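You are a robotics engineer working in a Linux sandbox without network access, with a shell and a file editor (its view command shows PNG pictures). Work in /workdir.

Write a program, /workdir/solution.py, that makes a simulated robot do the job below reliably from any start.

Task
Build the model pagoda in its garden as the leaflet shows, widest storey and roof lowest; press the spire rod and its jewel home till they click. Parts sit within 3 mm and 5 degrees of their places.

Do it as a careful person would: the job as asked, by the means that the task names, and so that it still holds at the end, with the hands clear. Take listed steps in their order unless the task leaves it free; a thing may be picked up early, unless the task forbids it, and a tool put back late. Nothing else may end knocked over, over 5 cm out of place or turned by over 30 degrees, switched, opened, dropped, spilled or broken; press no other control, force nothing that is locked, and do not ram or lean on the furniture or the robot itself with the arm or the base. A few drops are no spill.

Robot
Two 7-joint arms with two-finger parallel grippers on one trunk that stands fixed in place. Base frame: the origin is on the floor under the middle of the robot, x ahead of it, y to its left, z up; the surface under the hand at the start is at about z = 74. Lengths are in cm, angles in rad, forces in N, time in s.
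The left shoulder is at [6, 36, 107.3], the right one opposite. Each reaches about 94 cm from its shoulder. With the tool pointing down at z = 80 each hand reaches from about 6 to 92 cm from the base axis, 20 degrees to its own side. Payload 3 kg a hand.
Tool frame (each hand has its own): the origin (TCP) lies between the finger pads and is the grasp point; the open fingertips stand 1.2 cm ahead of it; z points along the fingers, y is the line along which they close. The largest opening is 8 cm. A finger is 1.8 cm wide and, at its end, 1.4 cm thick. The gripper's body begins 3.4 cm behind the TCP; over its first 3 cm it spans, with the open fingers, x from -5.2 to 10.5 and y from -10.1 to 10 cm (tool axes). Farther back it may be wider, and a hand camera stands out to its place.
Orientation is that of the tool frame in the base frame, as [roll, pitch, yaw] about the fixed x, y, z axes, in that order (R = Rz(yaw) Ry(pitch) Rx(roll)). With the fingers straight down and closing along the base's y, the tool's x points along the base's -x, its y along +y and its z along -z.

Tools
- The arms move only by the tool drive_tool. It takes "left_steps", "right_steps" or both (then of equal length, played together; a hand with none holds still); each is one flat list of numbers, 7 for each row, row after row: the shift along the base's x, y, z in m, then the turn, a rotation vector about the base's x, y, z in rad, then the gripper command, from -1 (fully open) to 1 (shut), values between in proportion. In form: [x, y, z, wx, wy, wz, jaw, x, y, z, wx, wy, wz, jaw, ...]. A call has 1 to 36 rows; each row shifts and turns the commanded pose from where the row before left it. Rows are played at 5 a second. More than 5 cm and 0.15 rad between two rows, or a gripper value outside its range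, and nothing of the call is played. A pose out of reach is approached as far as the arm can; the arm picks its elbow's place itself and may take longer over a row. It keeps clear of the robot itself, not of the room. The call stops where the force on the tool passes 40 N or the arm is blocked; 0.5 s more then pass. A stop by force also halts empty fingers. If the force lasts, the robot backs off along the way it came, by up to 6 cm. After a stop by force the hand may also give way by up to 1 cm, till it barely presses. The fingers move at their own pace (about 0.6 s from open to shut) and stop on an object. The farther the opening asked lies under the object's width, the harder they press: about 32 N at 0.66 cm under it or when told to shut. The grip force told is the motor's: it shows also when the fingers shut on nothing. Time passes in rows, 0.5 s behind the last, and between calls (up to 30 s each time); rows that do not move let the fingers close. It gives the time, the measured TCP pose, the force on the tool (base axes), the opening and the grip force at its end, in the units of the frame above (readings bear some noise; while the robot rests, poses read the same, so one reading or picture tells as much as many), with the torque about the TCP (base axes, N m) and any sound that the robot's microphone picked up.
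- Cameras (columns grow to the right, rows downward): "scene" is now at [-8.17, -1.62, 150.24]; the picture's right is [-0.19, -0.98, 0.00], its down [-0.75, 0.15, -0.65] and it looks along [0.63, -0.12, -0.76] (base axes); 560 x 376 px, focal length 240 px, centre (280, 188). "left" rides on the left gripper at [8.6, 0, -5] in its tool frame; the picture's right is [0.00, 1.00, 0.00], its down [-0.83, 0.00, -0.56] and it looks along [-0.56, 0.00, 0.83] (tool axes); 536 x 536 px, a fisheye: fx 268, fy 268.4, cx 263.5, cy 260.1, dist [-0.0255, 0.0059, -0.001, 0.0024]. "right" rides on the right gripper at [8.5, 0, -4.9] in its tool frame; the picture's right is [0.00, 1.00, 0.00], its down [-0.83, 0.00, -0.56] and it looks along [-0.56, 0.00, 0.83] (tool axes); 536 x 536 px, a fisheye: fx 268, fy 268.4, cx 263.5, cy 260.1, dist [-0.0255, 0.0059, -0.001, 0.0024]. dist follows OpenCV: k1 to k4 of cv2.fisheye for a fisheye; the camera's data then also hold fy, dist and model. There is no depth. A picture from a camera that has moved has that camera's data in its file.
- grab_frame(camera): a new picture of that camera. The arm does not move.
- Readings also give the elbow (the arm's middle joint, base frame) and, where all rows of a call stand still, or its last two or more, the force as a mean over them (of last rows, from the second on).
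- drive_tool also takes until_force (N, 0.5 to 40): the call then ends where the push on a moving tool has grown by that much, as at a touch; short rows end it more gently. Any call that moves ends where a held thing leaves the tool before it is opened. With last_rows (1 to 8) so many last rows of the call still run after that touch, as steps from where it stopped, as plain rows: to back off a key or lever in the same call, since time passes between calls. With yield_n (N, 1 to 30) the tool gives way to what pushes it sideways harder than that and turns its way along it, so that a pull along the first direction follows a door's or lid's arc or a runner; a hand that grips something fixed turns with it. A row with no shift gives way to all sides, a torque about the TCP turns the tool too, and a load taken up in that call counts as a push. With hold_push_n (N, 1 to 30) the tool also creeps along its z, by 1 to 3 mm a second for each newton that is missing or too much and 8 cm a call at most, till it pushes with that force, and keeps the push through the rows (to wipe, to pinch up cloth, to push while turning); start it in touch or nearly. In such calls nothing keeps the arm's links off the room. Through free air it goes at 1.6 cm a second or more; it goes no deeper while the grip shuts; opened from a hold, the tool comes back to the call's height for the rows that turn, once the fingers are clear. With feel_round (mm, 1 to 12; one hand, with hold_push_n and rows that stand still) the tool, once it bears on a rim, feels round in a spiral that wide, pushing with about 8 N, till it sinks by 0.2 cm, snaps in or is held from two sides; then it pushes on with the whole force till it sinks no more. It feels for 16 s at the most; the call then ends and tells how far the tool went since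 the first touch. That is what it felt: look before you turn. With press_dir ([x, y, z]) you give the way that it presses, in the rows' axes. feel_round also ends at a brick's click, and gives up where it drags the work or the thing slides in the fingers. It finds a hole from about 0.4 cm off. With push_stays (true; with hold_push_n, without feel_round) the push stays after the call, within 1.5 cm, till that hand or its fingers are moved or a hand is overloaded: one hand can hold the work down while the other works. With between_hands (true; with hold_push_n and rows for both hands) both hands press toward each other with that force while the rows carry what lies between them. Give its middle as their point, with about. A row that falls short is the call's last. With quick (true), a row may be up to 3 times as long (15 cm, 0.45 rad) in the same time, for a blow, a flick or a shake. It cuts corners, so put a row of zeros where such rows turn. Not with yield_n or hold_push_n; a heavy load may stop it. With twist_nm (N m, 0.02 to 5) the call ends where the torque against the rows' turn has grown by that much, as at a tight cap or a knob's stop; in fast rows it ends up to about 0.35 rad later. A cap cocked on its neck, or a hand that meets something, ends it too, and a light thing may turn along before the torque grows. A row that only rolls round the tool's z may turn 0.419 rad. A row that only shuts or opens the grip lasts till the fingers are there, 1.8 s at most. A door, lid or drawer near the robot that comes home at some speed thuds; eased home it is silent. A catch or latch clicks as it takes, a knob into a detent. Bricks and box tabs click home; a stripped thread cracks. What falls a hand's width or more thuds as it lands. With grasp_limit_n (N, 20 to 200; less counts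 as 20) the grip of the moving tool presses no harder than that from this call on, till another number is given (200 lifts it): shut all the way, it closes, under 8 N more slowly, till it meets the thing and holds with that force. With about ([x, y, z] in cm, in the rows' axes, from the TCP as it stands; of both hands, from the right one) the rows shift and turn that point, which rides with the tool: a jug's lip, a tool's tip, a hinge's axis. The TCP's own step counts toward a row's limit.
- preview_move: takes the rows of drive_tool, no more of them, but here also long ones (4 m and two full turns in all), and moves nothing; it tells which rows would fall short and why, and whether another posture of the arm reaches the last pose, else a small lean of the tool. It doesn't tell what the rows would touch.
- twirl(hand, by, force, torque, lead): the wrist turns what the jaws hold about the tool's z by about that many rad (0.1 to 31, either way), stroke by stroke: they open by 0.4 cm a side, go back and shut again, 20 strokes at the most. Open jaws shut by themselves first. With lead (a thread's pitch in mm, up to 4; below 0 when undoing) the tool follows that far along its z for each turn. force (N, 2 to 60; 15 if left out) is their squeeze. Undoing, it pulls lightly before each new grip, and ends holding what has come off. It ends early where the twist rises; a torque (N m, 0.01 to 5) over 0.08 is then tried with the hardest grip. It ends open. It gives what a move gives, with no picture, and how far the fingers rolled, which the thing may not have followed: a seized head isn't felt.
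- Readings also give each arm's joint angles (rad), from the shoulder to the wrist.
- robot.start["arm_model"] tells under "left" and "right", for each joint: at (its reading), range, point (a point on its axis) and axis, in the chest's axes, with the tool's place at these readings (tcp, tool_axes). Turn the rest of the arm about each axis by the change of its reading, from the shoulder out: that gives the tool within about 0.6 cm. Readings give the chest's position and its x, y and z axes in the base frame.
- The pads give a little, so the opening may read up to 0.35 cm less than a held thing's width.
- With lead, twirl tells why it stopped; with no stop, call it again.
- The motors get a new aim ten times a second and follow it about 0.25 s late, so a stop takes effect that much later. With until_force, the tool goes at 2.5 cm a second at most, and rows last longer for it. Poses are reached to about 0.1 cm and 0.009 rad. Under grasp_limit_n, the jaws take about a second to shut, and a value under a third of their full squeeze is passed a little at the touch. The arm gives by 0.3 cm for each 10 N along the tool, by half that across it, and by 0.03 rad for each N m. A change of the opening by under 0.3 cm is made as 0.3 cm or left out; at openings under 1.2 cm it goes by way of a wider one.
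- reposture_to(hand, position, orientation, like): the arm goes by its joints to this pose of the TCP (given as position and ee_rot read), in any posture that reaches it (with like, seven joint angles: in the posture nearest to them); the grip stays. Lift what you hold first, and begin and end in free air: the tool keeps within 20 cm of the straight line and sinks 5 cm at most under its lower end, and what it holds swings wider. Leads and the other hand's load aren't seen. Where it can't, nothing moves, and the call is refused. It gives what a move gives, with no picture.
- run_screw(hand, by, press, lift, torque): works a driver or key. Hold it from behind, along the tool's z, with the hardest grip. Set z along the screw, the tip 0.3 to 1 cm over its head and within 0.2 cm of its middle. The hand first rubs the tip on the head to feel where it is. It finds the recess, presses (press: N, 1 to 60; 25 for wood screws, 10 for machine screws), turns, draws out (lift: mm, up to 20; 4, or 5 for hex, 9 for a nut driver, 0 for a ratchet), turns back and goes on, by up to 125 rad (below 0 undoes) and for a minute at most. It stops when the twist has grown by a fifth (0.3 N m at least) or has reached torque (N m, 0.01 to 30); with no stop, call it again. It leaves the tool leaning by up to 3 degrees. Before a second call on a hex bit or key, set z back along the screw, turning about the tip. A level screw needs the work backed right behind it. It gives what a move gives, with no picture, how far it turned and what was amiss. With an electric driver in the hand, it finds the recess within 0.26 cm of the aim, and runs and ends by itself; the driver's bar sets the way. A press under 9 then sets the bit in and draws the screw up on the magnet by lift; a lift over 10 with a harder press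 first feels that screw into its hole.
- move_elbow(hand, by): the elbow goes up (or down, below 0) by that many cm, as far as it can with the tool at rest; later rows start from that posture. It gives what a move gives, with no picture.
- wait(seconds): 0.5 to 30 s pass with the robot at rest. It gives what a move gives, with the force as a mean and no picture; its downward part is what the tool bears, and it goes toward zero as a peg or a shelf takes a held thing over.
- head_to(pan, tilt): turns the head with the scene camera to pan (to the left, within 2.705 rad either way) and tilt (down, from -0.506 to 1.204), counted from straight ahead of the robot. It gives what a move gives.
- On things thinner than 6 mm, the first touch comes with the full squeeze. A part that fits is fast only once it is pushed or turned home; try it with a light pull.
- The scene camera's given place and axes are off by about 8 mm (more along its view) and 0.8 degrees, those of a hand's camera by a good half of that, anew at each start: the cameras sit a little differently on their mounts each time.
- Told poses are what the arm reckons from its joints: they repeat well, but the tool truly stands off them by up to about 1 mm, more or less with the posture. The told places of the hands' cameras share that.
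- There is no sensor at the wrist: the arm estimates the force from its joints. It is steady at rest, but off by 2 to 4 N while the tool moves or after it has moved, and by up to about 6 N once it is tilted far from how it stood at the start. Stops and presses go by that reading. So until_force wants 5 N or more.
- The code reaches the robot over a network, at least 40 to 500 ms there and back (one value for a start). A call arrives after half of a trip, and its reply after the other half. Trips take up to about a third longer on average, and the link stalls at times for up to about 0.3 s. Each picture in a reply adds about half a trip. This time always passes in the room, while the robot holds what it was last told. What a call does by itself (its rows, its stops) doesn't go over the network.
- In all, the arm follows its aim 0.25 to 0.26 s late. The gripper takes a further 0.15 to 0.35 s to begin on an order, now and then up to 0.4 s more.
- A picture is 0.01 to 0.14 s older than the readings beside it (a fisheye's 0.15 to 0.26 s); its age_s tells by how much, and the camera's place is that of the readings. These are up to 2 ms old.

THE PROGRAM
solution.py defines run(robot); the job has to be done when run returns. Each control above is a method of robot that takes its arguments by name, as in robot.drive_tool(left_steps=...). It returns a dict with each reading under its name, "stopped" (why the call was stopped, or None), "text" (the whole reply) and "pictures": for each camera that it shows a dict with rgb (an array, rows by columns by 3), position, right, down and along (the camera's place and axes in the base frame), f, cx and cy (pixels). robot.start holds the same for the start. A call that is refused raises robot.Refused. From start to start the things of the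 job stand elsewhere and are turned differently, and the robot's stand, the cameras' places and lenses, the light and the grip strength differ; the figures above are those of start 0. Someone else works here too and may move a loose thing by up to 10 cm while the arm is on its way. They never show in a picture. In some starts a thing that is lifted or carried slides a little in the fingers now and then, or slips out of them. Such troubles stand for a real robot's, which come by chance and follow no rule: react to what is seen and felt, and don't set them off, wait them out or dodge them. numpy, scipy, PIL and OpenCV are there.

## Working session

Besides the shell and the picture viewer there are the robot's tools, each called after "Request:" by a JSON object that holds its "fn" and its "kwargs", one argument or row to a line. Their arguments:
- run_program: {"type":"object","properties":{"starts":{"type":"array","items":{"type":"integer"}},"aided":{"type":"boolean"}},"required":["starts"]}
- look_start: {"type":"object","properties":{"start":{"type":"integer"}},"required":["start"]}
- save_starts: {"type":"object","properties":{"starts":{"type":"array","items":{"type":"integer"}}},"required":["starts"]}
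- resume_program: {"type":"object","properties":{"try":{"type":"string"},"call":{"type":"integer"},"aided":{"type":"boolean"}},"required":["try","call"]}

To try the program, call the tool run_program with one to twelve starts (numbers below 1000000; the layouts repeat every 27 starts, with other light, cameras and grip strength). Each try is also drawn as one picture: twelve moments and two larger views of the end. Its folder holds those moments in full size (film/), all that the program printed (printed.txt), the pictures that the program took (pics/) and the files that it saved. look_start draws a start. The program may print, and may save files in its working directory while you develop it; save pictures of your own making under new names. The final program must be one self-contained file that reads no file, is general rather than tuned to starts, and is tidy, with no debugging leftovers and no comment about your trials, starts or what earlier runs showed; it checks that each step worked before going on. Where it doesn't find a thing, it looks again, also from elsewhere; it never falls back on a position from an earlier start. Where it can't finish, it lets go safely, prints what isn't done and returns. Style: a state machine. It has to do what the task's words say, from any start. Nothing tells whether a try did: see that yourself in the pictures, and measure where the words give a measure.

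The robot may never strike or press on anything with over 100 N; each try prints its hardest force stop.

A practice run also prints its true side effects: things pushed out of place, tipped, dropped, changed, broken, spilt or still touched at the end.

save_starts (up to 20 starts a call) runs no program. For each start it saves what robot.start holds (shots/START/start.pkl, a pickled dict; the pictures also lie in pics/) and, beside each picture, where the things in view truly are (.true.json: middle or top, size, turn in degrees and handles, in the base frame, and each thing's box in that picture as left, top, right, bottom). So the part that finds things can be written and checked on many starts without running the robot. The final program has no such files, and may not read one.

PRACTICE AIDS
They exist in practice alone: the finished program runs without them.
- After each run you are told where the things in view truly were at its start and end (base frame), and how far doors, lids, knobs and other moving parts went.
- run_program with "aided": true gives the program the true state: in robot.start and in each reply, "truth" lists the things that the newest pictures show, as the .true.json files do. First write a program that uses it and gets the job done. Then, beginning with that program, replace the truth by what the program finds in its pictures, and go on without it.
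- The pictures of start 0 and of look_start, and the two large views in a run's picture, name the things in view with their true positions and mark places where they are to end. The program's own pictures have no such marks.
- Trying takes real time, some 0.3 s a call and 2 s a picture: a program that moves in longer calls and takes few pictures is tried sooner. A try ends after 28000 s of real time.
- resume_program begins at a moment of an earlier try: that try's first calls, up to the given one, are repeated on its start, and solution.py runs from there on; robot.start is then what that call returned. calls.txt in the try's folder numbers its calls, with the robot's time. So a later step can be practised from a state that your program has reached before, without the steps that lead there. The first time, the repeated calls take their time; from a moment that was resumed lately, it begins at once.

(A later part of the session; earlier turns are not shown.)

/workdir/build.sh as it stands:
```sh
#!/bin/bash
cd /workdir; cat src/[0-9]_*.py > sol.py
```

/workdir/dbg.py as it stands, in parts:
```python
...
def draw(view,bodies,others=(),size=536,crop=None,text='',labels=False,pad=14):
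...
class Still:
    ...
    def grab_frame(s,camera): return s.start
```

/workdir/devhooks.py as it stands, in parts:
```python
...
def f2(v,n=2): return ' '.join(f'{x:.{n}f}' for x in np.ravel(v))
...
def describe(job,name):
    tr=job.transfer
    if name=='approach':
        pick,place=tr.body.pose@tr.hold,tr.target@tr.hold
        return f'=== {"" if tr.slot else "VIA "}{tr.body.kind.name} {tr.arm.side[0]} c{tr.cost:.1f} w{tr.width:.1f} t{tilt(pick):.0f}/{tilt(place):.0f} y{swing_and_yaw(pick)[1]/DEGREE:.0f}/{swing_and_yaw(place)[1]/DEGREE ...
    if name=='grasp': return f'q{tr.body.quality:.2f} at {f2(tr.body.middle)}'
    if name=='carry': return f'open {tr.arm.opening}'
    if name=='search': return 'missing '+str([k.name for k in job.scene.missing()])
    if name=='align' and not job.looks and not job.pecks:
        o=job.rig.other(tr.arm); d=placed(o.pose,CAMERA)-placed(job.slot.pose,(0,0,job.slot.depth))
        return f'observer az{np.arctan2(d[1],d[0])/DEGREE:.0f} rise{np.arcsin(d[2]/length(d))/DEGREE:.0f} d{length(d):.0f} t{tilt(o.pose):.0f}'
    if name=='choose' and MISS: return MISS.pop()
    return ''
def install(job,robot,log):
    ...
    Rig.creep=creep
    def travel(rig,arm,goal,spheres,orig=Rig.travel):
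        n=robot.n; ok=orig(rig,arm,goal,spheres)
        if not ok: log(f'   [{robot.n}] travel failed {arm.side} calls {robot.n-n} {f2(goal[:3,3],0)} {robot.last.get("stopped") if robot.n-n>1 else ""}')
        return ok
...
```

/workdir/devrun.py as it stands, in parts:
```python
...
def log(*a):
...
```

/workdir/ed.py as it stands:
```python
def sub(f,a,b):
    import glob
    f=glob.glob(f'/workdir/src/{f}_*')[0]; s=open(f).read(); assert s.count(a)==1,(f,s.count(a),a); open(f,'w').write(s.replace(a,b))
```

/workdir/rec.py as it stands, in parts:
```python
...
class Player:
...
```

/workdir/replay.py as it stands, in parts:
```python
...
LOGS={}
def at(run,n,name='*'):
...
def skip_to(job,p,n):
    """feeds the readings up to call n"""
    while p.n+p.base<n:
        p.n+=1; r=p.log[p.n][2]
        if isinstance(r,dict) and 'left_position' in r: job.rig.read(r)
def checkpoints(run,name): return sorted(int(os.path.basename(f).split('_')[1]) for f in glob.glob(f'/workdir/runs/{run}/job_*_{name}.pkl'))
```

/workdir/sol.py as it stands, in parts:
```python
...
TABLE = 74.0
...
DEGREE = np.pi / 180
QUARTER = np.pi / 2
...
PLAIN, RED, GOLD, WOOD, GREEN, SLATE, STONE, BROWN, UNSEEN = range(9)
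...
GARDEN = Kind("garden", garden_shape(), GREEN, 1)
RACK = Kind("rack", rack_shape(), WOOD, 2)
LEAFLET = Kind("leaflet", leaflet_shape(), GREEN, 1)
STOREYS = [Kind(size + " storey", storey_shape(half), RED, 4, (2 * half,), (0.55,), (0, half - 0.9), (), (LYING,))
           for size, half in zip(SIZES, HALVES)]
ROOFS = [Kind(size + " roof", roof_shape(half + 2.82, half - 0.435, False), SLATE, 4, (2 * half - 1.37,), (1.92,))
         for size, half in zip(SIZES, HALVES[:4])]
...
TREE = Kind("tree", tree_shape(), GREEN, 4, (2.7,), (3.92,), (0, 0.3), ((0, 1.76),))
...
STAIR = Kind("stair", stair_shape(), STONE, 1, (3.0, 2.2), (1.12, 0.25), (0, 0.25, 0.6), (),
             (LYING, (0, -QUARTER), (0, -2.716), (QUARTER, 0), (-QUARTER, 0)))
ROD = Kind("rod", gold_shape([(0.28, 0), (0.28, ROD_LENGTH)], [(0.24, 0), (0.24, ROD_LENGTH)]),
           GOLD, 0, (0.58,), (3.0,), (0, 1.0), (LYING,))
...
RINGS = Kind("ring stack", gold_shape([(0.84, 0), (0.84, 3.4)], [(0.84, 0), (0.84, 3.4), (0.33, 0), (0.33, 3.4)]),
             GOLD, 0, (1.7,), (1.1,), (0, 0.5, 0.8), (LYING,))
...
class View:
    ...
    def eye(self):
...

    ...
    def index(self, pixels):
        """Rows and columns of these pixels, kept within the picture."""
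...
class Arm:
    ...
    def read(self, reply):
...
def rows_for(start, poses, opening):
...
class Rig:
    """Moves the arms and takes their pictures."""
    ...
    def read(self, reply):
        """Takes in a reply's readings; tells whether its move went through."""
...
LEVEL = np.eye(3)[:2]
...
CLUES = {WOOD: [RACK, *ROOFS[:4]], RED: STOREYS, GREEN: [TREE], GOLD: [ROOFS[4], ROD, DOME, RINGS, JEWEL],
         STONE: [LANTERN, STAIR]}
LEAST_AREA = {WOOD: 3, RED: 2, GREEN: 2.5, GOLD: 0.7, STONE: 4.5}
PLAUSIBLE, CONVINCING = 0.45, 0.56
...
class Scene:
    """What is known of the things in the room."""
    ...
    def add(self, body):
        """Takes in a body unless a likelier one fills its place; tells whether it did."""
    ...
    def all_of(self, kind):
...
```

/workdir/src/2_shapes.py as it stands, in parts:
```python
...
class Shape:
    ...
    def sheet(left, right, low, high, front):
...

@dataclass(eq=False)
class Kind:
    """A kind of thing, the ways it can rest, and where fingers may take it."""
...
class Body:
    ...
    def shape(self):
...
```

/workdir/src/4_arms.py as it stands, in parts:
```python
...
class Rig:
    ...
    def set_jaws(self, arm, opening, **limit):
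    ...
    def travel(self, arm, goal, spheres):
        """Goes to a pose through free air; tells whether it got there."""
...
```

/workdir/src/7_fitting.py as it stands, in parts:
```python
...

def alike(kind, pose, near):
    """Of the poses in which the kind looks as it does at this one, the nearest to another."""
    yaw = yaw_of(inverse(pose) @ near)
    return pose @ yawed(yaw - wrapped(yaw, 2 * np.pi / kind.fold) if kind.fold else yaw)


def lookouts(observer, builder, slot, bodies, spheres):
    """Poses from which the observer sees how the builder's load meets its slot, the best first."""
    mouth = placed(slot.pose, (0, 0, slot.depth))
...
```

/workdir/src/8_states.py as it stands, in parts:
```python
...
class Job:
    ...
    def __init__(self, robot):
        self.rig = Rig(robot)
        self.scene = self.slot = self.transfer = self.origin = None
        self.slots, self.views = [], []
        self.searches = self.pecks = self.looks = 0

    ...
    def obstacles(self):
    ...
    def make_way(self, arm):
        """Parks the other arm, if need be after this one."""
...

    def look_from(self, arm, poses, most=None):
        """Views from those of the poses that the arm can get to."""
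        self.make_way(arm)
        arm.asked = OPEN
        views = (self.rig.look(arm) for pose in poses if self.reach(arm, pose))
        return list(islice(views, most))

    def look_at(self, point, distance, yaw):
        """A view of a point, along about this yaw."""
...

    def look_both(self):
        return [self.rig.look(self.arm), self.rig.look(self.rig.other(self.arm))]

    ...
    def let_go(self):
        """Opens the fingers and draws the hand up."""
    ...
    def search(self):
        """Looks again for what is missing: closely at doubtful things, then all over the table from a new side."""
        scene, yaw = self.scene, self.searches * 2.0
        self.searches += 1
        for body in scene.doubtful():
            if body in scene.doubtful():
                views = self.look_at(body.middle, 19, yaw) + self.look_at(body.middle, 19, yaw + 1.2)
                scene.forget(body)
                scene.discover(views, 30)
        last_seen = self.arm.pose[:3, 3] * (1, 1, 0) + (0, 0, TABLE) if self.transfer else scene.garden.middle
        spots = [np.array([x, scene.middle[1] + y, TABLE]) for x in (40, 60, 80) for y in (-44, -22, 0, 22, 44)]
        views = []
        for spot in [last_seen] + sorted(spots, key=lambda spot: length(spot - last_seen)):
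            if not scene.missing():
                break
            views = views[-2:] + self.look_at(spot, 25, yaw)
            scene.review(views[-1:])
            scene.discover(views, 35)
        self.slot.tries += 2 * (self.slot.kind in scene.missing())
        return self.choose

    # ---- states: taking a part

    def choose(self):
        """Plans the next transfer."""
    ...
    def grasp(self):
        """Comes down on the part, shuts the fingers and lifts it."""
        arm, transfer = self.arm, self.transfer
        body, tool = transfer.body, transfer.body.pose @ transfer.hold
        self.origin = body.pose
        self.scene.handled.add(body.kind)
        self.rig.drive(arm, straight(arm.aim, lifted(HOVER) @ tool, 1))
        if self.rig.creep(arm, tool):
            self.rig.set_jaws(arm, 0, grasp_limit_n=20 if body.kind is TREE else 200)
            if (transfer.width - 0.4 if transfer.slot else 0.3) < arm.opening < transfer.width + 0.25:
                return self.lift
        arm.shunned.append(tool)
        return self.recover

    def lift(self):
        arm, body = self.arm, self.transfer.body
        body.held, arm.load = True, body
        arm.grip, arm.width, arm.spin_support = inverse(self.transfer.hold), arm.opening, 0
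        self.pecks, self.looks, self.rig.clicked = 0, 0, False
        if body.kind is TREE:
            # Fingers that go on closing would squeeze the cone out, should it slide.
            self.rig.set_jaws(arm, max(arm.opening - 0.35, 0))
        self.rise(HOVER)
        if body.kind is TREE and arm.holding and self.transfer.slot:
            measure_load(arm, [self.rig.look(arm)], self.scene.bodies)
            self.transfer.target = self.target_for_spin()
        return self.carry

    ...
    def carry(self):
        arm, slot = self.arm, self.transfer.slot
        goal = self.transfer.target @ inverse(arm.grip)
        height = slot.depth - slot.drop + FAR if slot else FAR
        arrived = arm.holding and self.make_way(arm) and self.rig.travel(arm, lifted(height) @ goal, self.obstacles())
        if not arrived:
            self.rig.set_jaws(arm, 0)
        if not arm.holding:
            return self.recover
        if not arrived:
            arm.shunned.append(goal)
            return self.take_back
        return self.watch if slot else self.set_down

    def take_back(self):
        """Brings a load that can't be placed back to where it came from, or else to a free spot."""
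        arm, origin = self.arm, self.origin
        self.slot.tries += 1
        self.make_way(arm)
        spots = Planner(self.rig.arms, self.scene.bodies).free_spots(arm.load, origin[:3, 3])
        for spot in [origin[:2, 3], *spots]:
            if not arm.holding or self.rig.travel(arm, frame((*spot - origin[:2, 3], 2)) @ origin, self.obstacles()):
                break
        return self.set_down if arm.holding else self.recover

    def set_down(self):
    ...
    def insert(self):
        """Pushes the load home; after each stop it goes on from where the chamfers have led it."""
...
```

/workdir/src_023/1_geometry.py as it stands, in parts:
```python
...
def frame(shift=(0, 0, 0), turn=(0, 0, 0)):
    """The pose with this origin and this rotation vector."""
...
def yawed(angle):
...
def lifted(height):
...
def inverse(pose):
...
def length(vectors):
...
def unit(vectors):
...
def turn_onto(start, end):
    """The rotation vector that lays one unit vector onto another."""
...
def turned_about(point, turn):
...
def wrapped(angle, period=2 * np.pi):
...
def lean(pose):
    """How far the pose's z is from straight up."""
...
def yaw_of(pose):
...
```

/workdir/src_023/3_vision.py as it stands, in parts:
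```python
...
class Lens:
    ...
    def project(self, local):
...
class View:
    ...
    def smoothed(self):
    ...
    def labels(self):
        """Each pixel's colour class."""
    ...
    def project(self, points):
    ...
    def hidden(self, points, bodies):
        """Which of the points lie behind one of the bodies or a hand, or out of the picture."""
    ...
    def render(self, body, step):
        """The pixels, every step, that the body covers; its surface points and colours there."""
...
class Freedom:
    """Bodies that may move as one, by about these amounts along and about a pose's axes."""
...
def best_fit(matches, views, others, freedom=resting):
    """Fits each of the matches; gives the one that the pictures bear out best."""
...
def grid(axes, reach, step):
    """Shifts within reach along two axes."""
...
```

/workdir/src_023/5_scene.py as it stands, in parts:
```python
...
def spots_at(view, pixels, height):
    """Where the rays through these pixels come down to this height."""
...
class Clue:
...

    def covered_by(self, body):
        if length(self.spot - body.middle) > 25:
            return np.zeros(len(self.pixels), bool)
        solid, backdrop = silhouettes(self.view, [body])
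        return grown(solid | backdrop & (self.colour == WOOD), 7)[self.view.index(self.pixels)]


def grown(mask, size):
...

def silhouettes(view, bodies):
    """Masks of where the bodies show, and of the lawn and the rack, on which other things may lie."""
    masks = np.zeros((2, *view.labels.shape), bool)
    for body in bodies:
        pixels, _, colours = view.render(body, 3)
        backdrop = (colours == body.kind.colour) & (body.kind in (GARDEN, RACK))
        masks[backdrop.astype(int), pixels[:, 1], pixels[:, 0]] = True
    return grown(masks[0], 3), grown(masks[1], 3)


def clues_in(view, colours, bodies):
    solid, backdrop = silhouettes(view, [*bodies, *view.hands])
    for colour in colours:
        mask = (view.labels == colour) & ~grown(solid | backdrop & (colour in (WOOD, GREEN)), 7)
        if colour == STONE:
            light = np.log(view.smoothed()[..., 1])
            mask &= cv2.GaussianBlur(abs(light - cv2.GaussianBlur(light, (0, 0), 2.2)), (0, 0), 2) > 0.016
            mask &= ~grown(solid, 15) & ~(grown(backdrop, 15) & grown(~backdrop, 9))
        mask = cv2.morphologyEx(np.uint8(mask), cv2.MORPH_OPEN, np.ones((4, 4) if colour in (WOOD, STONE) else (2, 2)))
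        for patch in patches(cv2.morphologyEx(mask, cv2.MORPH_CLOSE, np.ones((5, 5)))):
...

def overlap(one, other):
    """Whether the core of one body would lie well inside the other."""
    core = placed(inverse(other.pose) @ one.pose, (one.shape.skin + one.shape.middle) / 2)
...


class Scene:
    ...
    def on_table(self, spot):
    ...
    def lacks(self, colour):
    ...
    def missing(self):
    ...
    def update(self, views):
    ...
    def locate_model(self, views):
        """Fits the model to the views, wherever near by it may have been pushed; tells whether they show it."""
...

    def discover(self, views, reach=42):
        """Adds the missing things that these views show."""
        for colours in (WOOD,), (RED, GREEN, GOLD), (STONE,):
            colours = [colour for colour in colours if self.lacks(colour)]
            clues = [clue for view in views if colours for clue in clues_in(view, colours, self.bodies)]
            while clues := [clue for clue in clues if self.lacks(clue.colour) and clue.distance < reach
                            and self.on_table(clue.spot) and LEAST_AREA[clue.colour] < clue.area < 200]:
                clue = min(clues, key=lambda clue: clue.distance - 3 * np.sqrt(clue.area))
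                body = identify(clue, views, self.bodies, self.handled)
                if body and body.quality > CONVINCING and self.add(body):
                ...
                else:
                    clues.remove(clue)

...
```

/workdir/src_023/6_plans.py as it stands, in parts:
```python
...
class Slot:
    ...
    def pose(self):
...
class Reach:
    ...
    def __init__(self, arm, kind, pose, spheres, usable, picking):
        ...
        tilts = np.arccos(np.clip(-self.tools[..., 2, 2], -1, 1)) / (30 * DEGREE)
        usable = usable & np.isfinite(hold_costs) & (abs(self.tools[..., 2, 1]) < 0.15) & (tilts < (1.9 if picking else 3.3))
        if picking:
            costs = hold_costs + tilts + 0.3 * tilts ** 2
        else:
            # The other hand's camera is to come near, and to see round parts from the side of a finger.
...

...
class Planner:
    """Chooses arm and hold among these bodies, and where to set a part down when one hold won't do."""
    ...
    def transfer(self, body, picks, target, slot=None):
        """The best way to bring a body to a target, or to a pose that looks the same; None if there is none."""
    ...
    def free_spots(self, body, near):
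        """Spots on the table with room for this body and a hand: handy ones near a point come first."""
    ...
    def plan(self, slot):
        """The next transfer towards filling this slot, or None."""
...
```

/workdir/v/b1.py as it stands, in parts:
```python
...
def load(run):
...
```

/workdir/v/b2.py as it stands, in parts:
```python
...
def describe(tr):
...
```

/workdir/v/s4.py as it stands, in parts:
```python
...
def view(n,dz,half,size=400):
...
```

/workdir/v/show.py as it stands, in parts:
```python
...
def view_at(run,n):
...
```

```bash
cd /workdir && export PYTHONPATH=$PYTHONPATH:. && cat > /tmp/e.py <<'EOF'
from ed import sub
sub(8,"""            self.transfer.target = self.target_for_spin()
""","")
sub(8,"""    def lift(self):
""","""    def lift(self):
        \"\"\"Raises the part; the tree's peg shows best now, against the table.\"\"\"
""")
sub(8,'"""Comes down on the part, shuts the fingers and lifts it."""','"""Comes down on the part and shuts the fingers."""')
sub(8,"""        arrived = arm.holding and self.make_way(arm) and self.rig.travel(arm, lifted(height) @ goal, self.obstacles())
        if not arrived:
            self.rig.set_jaws(arm, 0)
        if not arm.holding:
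            return self.recover
        if not arrived:
            arm.shunned.append(goal)
            return self.take_back
        return self.watch if slot else self.set_down
""","""        nearer = frame((*12 * unit(arm.points[0, :2] - arm.pose[:2, 3]), 6)) @ arm.pose
        arrived = self.bring(lifted(height) @ goal) or self.bring(nearer) and self.bring(lifted(height) @ goal)
        if not arm.holding:
            return self.recover
        if not arrived:
            arm.shunned.append(goal)
            return self.take_back
        return self.watch if slot else self.set_down
""")
sub(8,"""    def look_from(self""","""    def bring(self, pose):
        \"\"\"Takes the loaded hand to a pose; tells whether it got there.\"\"\"
        arm = self.arm
        arrived = arm.holding and self.make_way(arm) and self.rig.travel(arm, pose, self.obstacles())
        if not arrived:
            self.rig.set_jaws(arm, arm.asked)
        return arrived

    def look_from(self""")
sub(8,"""        arm, origin = self.arm, self.origin
        self.slot.tries += 1
        self.make_way(arm)
        spots = Planner(self.rig.arms, self.scene.bodies).free_spots(arm.load, origin[:3, 3])
        for spot in [origin[:2, 3], *spots]:
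            if not arm.holding or self.rig.travel(arm, frame((*spot - origin[:2, 3], 2)) @ origin, self.obstacles()):
                break
        return self.set_down if arm.holding else self.recover
""","""        arm, tool = self.arm, self.origin @ self.transfer.hold
        self.slot.tries += 1
        tool = turned_about(tool[:3, 3], turn_onto((tool @ arm.grip)[:3, 2], self.origin[:3, 2])) @ tool
        for spot in [tool[:2, 3], *Planner(self.rig.arms, self.scene.bodies).free_spots(arm.load, tool[:3, 3])]:
            if self.bring(frame((*spot - tool[:2, 3], 2)) @ tool):
                break
        return self.set_down if arm.holding else self.recover
""")
sub(8,"""        if not arm.holding:
            return self.recover
        if not scene.locate_model(views)""","""        if not arm.holding:
            self.let_go()
            return self.verify
        if not scene.locate_model(views)""")
# strays
sub(5,"""def silhouettes(view, bodies):
    \"\"\"Masks of where the bodies show, and of the lawn and the rack, on which other things may lie.\"\"\"
    masks = np.zeros((2, *view.labels.shape), bool)
    for body in bodies:
        pixels, _, colours = view.render(body, 3)
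        backdrop = (colours == body.kind.colour) & (body.kind in (GARDEN, RACK))
        masks[backdrop.astype(int), pixels[:, 1], pixels[:, 0]] = True
    return grown(masks[0], 3), grown(masks[1], 3)


def clues_in(view, colours, bodies):
    solid, backdrop = silhouettes(view, [*bodies, *view.hands])
    for colour in colours:
        mask = (view.labels == colour) & ~grown(solid | backdrop & (colour in (WOOD, GREEN)), 7)
        if colour == STONE:
            light = np.log(view.smoothed()[..., 1])
            mask &= cv2.GaussianBlur(abs(light - cv2.GaussianBlur(light, (0, 0), 2.2)), (0, 0), 2) > 0.016
            mask &= ~grown(solid, 15) & ~(grown(backdrop, 15) & grown(~backdrop, 9))
""","""def silhouettes(view, bodies):
    \"\"\"Masks of where the bodies show. Lawn and rack, and the roofs' slates, on which things may lie, have their own.\"\"\"
    masks = np.zeros((3, *view.labels.shape), bool)
    for body in bodies:
        pixels, _, colours = view.render(body, 3)
        layer = (colours == body.kind.colour) * ((body.kind in (GARDEN, RACK)) + 2 * (body.kind in ROOFS))
        masks[layer, pixels[:, 1], pixels[:, 0]] = True
    return [grown(mask, 3) for mask in masks]


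def clues_in(view, colours, bodies):
    solid, backdrop, slates = silhouettes(view, [*bodies, *view.hands])
    for colour in colours:
        mask = (view.labels == colour) & ~grown(solid | backdrop & (colour in (WOOD, GREEN)), 7)
        if colour == STONE:
            light = np.log(view.smoothed()[..., 1])
            mask &= cv2.GaussianBlur(abs(light - cv2.GaussianBlur(light, (0, 0), 2.2)), (0, 0), 2) > 0.016
            mask &= ~grown(solid | slates, 15) & ~(grown(backdrop, 15) & grown(~backdrop, 9))
""")
sub(5,"""        solid, backdrop = silhouettes(self.view, [body])
        return grown(solid | backdrop & (self.colour == WOOD), 7)""","""        solid, backdrop, slates = silhouettes(self.view, [body])
        return grown(solid | slates | backdrop & (self.colour == WOOD), 7)""")
sub(5,"""def overlap(one, other):""","""def attitudes(kind, step):
    \"\"\"Poses, about this angle apart, in which the kind may lean on other things.\"\"\"
    steepest = 0.9 if kind in ROOFS else QUARTER if kind in (*STOREYS, ROD, RINGS) else np.pi
    swings = grid(LEVEL, steepest, step)
    spins = np.arange(0, 2 * np.pi / kind.fold, step) if kind.fold and kind is not TREE else [0]
    return [frame(turn=swing) @ yawed(spin) for swing in swings[length(swings) < steepest + step / 2] for spin in spins]


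def meeting_point(clues):
    \"\"\"The point in space at which the views' clues agree best.\"\"\"
    views = list(dict.fromkeys(clue.view for clue in clues))
    points = np.vstack([spots_at(clue.view, clue.centre, TABLE + np.arange(0.4, 28, 0.2)) for clue in clues])
    misses = [np.min([length(view.project(points) - clue.centre) for clue in clues if clue.view is view], 0) for view in views]
    return points[(sum(misses) - 1e3 * (points[:, 2] < min(view.eye[2] for view in views) - 6)).argmin()]


def spot_stray(kind, point, views, others):
    \"\"\"The best fit of a thing of this kind, in any attitude, whose telling colour shows about this point.\"\"\"
    def free(body):
        return Freedom([body], frame(body.middle), (0.5, 0.5, 0.5, 0.15, 0.15, 0.15))

    step = np.clip(1 / kind.shape.radius, 0.17, 0.36)
    anchor = (0, 0, kind.shape.high[2] - 0.4) if kind in ROOFS else kind.shape.middle
    cube = np.array(list(product(range(-4, 5), repeat=3)))
    matches = search(kind, [frame(point) @ pose @ frame(-np.array(anchor)) for pose in attitudes(kind, step)],
                     cube * np.clip(kind.shape.radius / 12, 0.15, 0.3), views, others)[:8]
    poses = [turned_about(match.middle, turn * step / 2.5) @ match.pose for match in matches
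             for turn in cube[abs(cube).max(1) < 2]]
    body = best_fit(search(kind, poses, cube * 0.08, views, others)[:12], views, others, free)
    downhill = np.arctan2(-body.pose[2, 1], -body.pose[2, 0])
    if kind is not STAIR:
        body.pose = alike(kind, body.pose, body.pose @ yawed(downhill))
    return body


def overlap(one, other):""")
sub(7,'''def alike(kind, pose, near):
    """Of the poses in which the kind looks as it does at this one, the nearest to another."""
    yaw = yaw_of(inverse(pose) @ near)
    return pose @ yawed(yaw - wrapped(yaw, 2 * np.pi / kind.fold) if kind.fold else yaw)


''',"")
sub(2,'''@dataclass(eq=False)
class Body:''','''def alike(kind, pose, near):
    """Of the poses in which the kind looks as it does at this one, the nearest to another."""
    yaw = yaw_of(inverse(pose) @ near)
    return pose @ yawed(yaw - wrapped(yaw, 2 * np.pi / kind.fold) if kind.fold else yaw)


@dataclass(eq=False)
class Body:''')
sub(5,"""    if kind is not STAIR:
        body.pose = alike(kind, body.pose, body.pose @ yawed(downhill))
""","""    body.pose = alike(kind, body.pose, body.pose @ yawed(downhill))
""")
sub(5,"""    def discover(self, views, reach=42):
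        \"\"\"Adds the missing things that these views show.\"\"\"
        for colours in (WOOD,), (RED, GREEN, GOLD), (STONE,):
            colours = [colour for colour in colours if self.lacks(colour)]
            clues = [clue for view in views if colours for clue in clues_in(view, colours, self.bodies)]
            while clues := [clue for clue in clues if self.lacks(clue.colour) and clue.distance < reach
                            and self.on_table(clue.spot) and LEAST_AREA[clue.colour] < clue.area < 200]:
                clue = min(clues, key=lambda clue: clue.distance - 3 * np.sqrt(clue.area))
""","""    def telling(self, clue, reach):
        return (self.lacks(clue.colour) and clue.distance < reach and self.on_table(clue.spot)
                and LEAST_AREA[clue.colour] < clue.area < 200)

    def clues_to(self, kind, views, reach=32):
        \"\"\"The clues in these views that may stem from a missing thing of this kind, the likeliest first.\"\"\"
        colours = [colour for colour in CLUES if kind in CLUES[colour]]
        clues = [clue for view in views for clue in clues_in(view, colours, self.bodies) if self.telling(clue, reach)]
        return sorted(clues, key=lambda clue: clue.rank)

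    def discover_stray(self, kind, near, views):
        \"\"\"Adds a missing thing that leans or lies on others, about this point, if the views agree on it.\"\"\"
        clues = [clue for clue in self.clues_to(kind, views, 45) if length(clue.spot - near) < 0.6 * clue.distance]
        if len({clue.view for clue in clues}) > 1:
            body = spot_stray(kind, meeting_point(clues), views, self.bodies)
            self.bodies += [body] * bool(body.quality > CONVINCING)

    def discover(self, views, reach=42):
        \"\"\"Adds the missing things that these views show.\"\"\"
        for colours in (WOOD,), (RED, GREEN, GOLD), (STONE,):
            colours = [colour for colour in colours if self.lacks(colour)]
            clues = [clue for view in views if colours for clue in clues_in(view, colours, self.bodies)]
            while clues := [clue for clue in clues if self.telling(clue, reach)]:
                clue = min(clues, key=lambda clue: clue.rank)
""")
sub(5,"""** 2

    def covered_by""","""** 2
        self.rank = self.distance - 3 * np.sqrt(self.area)

    def covered_by""")
sub(8,"""            scene.discover(views, 35)
        self.slot.tries +=""","""            scene.discover(views, 35)
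            for kind in scene.missing():
                for clue in scene.clues_to(kind, views[-1:])[:2]:
                    if kind in scene.missing() and all(length(clue.spot - other) > 4 for other in examined):
                        examined.append(clue.spot)
                        self.examine(kind, clue.spot, yaw)
        self.slot.tries +=""")
sub(8,"""        views = []
        for spot in [last_seen]""","""        views, examined = [], []
        for spot in [last_seen]""")
sub(8,"""    def look_both(self):""","""    def examine(self, kind, spot, yaw):
        \"\"\"Looks from three sides at a spot where a missing thing may be.\"\"\"
        views = [view for turn in (0, 1.2, -1.2) for view in self.look_at(spot, 21, yaw + turn)]
        self.scene.update(views)
        if kind in self.scene.missing():
            self.scene.discover_stray(kind, spot, views)

    def look_both(self):""")
sub(6,"""        usable = usable & np.isfinite(hold_costs) & (abs(self.tools[..., 2, 1]) < 0.15) & (tilts < (1.9 if picking else 3.3))
        if picking:
            costs = hold_costs + tilts + 0.3 * tilts ** 2
""","""        slants = abs(self.tools[..., 2, 1])
        usable = usable & np.isfinite(hold_costs) & (slants < (0.65 if picking else 0.15)) & (tilts < (1.9 if picking else 3.3))
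        if picking:
            costs = hold_costs + tilts + 0.3 * tilts ** 2 + 6 * slants
""")
EOF
python3 /tmp/e.py && ./build.sh && cat > v/e14.py <<'EOF'
from replay import *
sys.path.insert(0,'v'); from show import view_at
from b2 import describe
run='023_start43'; T=np.array([76.8,-4.9,76.1]); kind=STOREYS[0]
p=at(run,checkpoints(run,'*')[0])[1]; views=[]
for n in range(244,460):
    if p.log[n][0]=='grab_frame':
        job,v=view_at(run,n)
        if length(v.eye-T)<27 and not v.hidden(T[None],[])[0]: views.append(v); v.n=n
print([v.n for v in views]); sc=job.scene; ims=[]
for k in range(0,len(views)-2,3):
    vs=views[k:k+3]; clue=sc.clues_to(kind,vs[:1])[0]; t=time.time()
    clues=[c for c in sc.clues_to(kind,vs,45) if length(c.spot-clue.spot)<0.6*c.distance]; pt=meeting_point(clues)
    b=spot_stray(kind,pt,vs,sc.bodies); print(len(clues),f2(pt,1),f2(b.middle,1),round(lean(b.pose)/DEGREE),round(b.quality,2),f'{time.time()-t:.0f}s')
    ims+=[draw(v,[b],sc.bodies,380,[b],pad=22) for v in vs[:2]]
sc.bodies.append(b); tr=Planner(job.rig.arms,sc.bodies).plan(job.slots[4]); print(tr and describe(tr))
sheet(ims[:4],'v/a.png',4)
EOF
python3 v/e14.py
```

```text
[244, 247, 252, 260, 326, 330, 392, 396, 438, 449]
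3 76.8 -5.0 76.0 76.7 -5.1 76.0 14 0.81 14s
3 77.0 -5.3 75.8 76.8 -5.2 75.9 14 0.8 14s
3 76.8 -4.8 76.4 76.7 -4.9 76.0 14 0.8 13s
widest storey r c2.0 w5.8 t10/8 [77. -5.]
```

View /workdir/v/a.png

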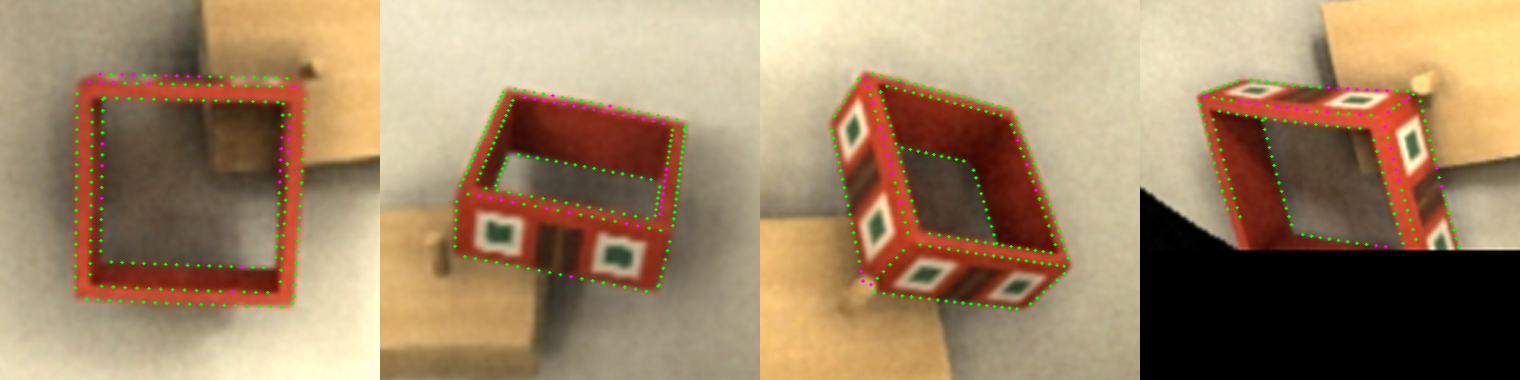

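```bash
cd /workdir && cat > stress.py <<'EOF'
"""dev only: lets go of parts at random places, to test the recovery"""
import devrun,sol
from sol import *
from devhooks import f2
from devrun import log
def main(robot,p=0.4,**kw):
    rng=np.random.default_rng(int(abs(robot.start['left_position'][0])*1000)+kw.pop('seed',0)); seen=set(); flag=[]
    orig=Rig.drive
    def drive(rig,arm,poses,**guard):
        if not(flag and arm.load and len(poses)>8): return orig(rig,arm,poses,**guard)
        flag.clear(); k=int(rng.uniform(0.25,0.92)*len(poses)); asked=arm.asked
        head=poses[:max(k-24,0)]
        if head: orig(rig,arm,head)
        a,b=poses[len(head):k],poses[k:k+4]
        rows=rows_for(arm.aim,a,asked)+rows_for(a[-1],b,min(arm.width+2,8))
        r=rig.robot.drive_tool(**{arm.side+'_steps':rows}); rig.read(r); arm.aim=arm.pose
        rig.set_jaws(arm,asked); rig.robot.wait(seconds=1)
        t=rig.robot.grab_frame(camera=arm.side).get('truth') or []
        word=arm.load.kind.name.split(); near=[(x['centre'],x['tilt']) for x in t if all(w in x['name'].split() for w in word)]
        log(f'   DROP {k}/{len(poses)} from {f2((b[1]@arm.grip)[:3,3],0)} truth {near}'.replace(', ',' '))
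        return False
    Rig.drive=drive
    def hook(job,name):
        if name=='carry' and job.transfer.slot and job.slots.index(job.slot) not in seen:
            seen.add(job.slots.index(job.slot))
            if rng.random()<p: flag.append(1)
        elif name!='carry': flag.clear()
    devrun.main(robot,hook=hook,**kw)
EOF
cat > solution.py <<'EOF'
import sys; sys.path.insert(0,'/workdir')
import stress
def run(robot): stress.main(robot,p=0.3)
EOF
export PYTHONPATH=$PYTHONPATH:. ; python3 -m pyflakes sol.py 2>&1 | head; python3 - <<'EOF'
import re
s=open('/workdir/devhooks.py').read()
s=s.replace("    def travel(rig","""    def stray(kind,point,views,others,orig=sol.spot_stray):
        b=orig(kind,point,views,others); log(f'   STRAY@{robot.n} {kind.name} {f2(point,0)} -> {f2(b.middle,1)} {lean(b.pose)/DEGREE:.0f}d q{b.quality:.2f}')
        dbg.sheet([dbg.draw(v,[b],others,380,[b],f'{robot.n} stray',pad=22) for v in views[:2]],f'j_{robot.n}.png',2); return b
    sol.spot_stray=stray
    def travel(rig""")
s=s.replace("    if name=='carry': return f'open {tr.arm.opening}'","    if name=='carry': return f'open {tr.arm.opening} F{tr.arm.squeeze} spin{tr.arm.spin_support:.2f} yaw{yaw_of(tr.body.pose)/DEGREE:.0f}'")
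open('/workdir/devhooks.py','w').write(s)
EOF
timeout 600 python3 - <<'EOF'
# offline smoke test of the survey with the changed clue masks
from replay import *
for run in '023_start38','023_start41':
    p=rec.Player(run); rig,vs=rec.views(run); job,_=at(run,checkpoints(run,'choose')[0],'choose')
    vs=[v for v in vs if v.call<=checkpoints(run,'choose')[0]]
    for v in vs: v.pose=v.told@job.rig.arms[v.arm.side=='left'].mount
    sc=Scene(job.scene.garden); sc.bodies+=job.scene.all_of(LEAFLET); t=time.time(); sc.discover(vs); print(len(sc.bodies),[k.name for k in sc.missing()],len(job.scene.bodies),time.time()-t)
    print([(k.name,[ (f2(c.spot,0),round(c.area)) for c in sc.clues_to(k,vs)[:3]]) for k in sc.missing()])
EOF
```

```text
python3.13: No module named pyflakes
17 ['narrowest roof', 'middling storey', 'lantern'] 20 53.503941774368286
[('narrowest roof', [('80 -23 76', 7)]), ('middling storey', [('40 -30 76', 5), ('77 21 76', 17), ('39 -30 76', 3)]), ('lantern', [('69 -26 76', 13), ('67 5 76', 24), ('78 -20 76', 21)])]
20 ['narrow roof', 'ring stack'] 21 53.61706256866455
[('narrow roof', [('68 -30 76', 10), ('68 -30 76', 10), ('67 -30 76', 9)]), ('ring stack', [('57 7 76', 2), ('59 10 76', 1), ('58 10 76', 1)])]
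```

```bash
cd /workdir && ls && wc -l src/* && cat solution.py && cat build.sh && diff -r src src_023 | wc -l
```

```text
__pycache__
brief.py
build.sh
cal0.pkl
cal1.pkl
dbg.py
dev.py
devhooks.py
devrun.py
ed.py
exp1.py
explore1.py
f1.py
f2.py
f3.py
f4.py
f5.py
f6.py
f7.py
fitdev.py
garden27.pkl
js.py
k1.py
kin.py
pics
rec.py
replay.py
runs
shots
sol.py
solution.py
src
src_021
src_023
start0
stats.py
stress.py
truth27.pkl
v
vlib.py
   129 src/1_geometry.py
   340 src/2_shapes.py
   306 src/3_vision.py
   290 src/4_arms.py
   356 src/5_scene.py
   260 src/6_plans.py
    87 src/7_fitting.py
   417 src/8_states.py
  2185 total
import sys; sys.path.insert(0,'/workdir')
import stress
def run(robot): stress.main(robot,p=0.3)
#!/bin/bash
cd /workdir; cat src/[0-9]_*.py > sol.py
265
```

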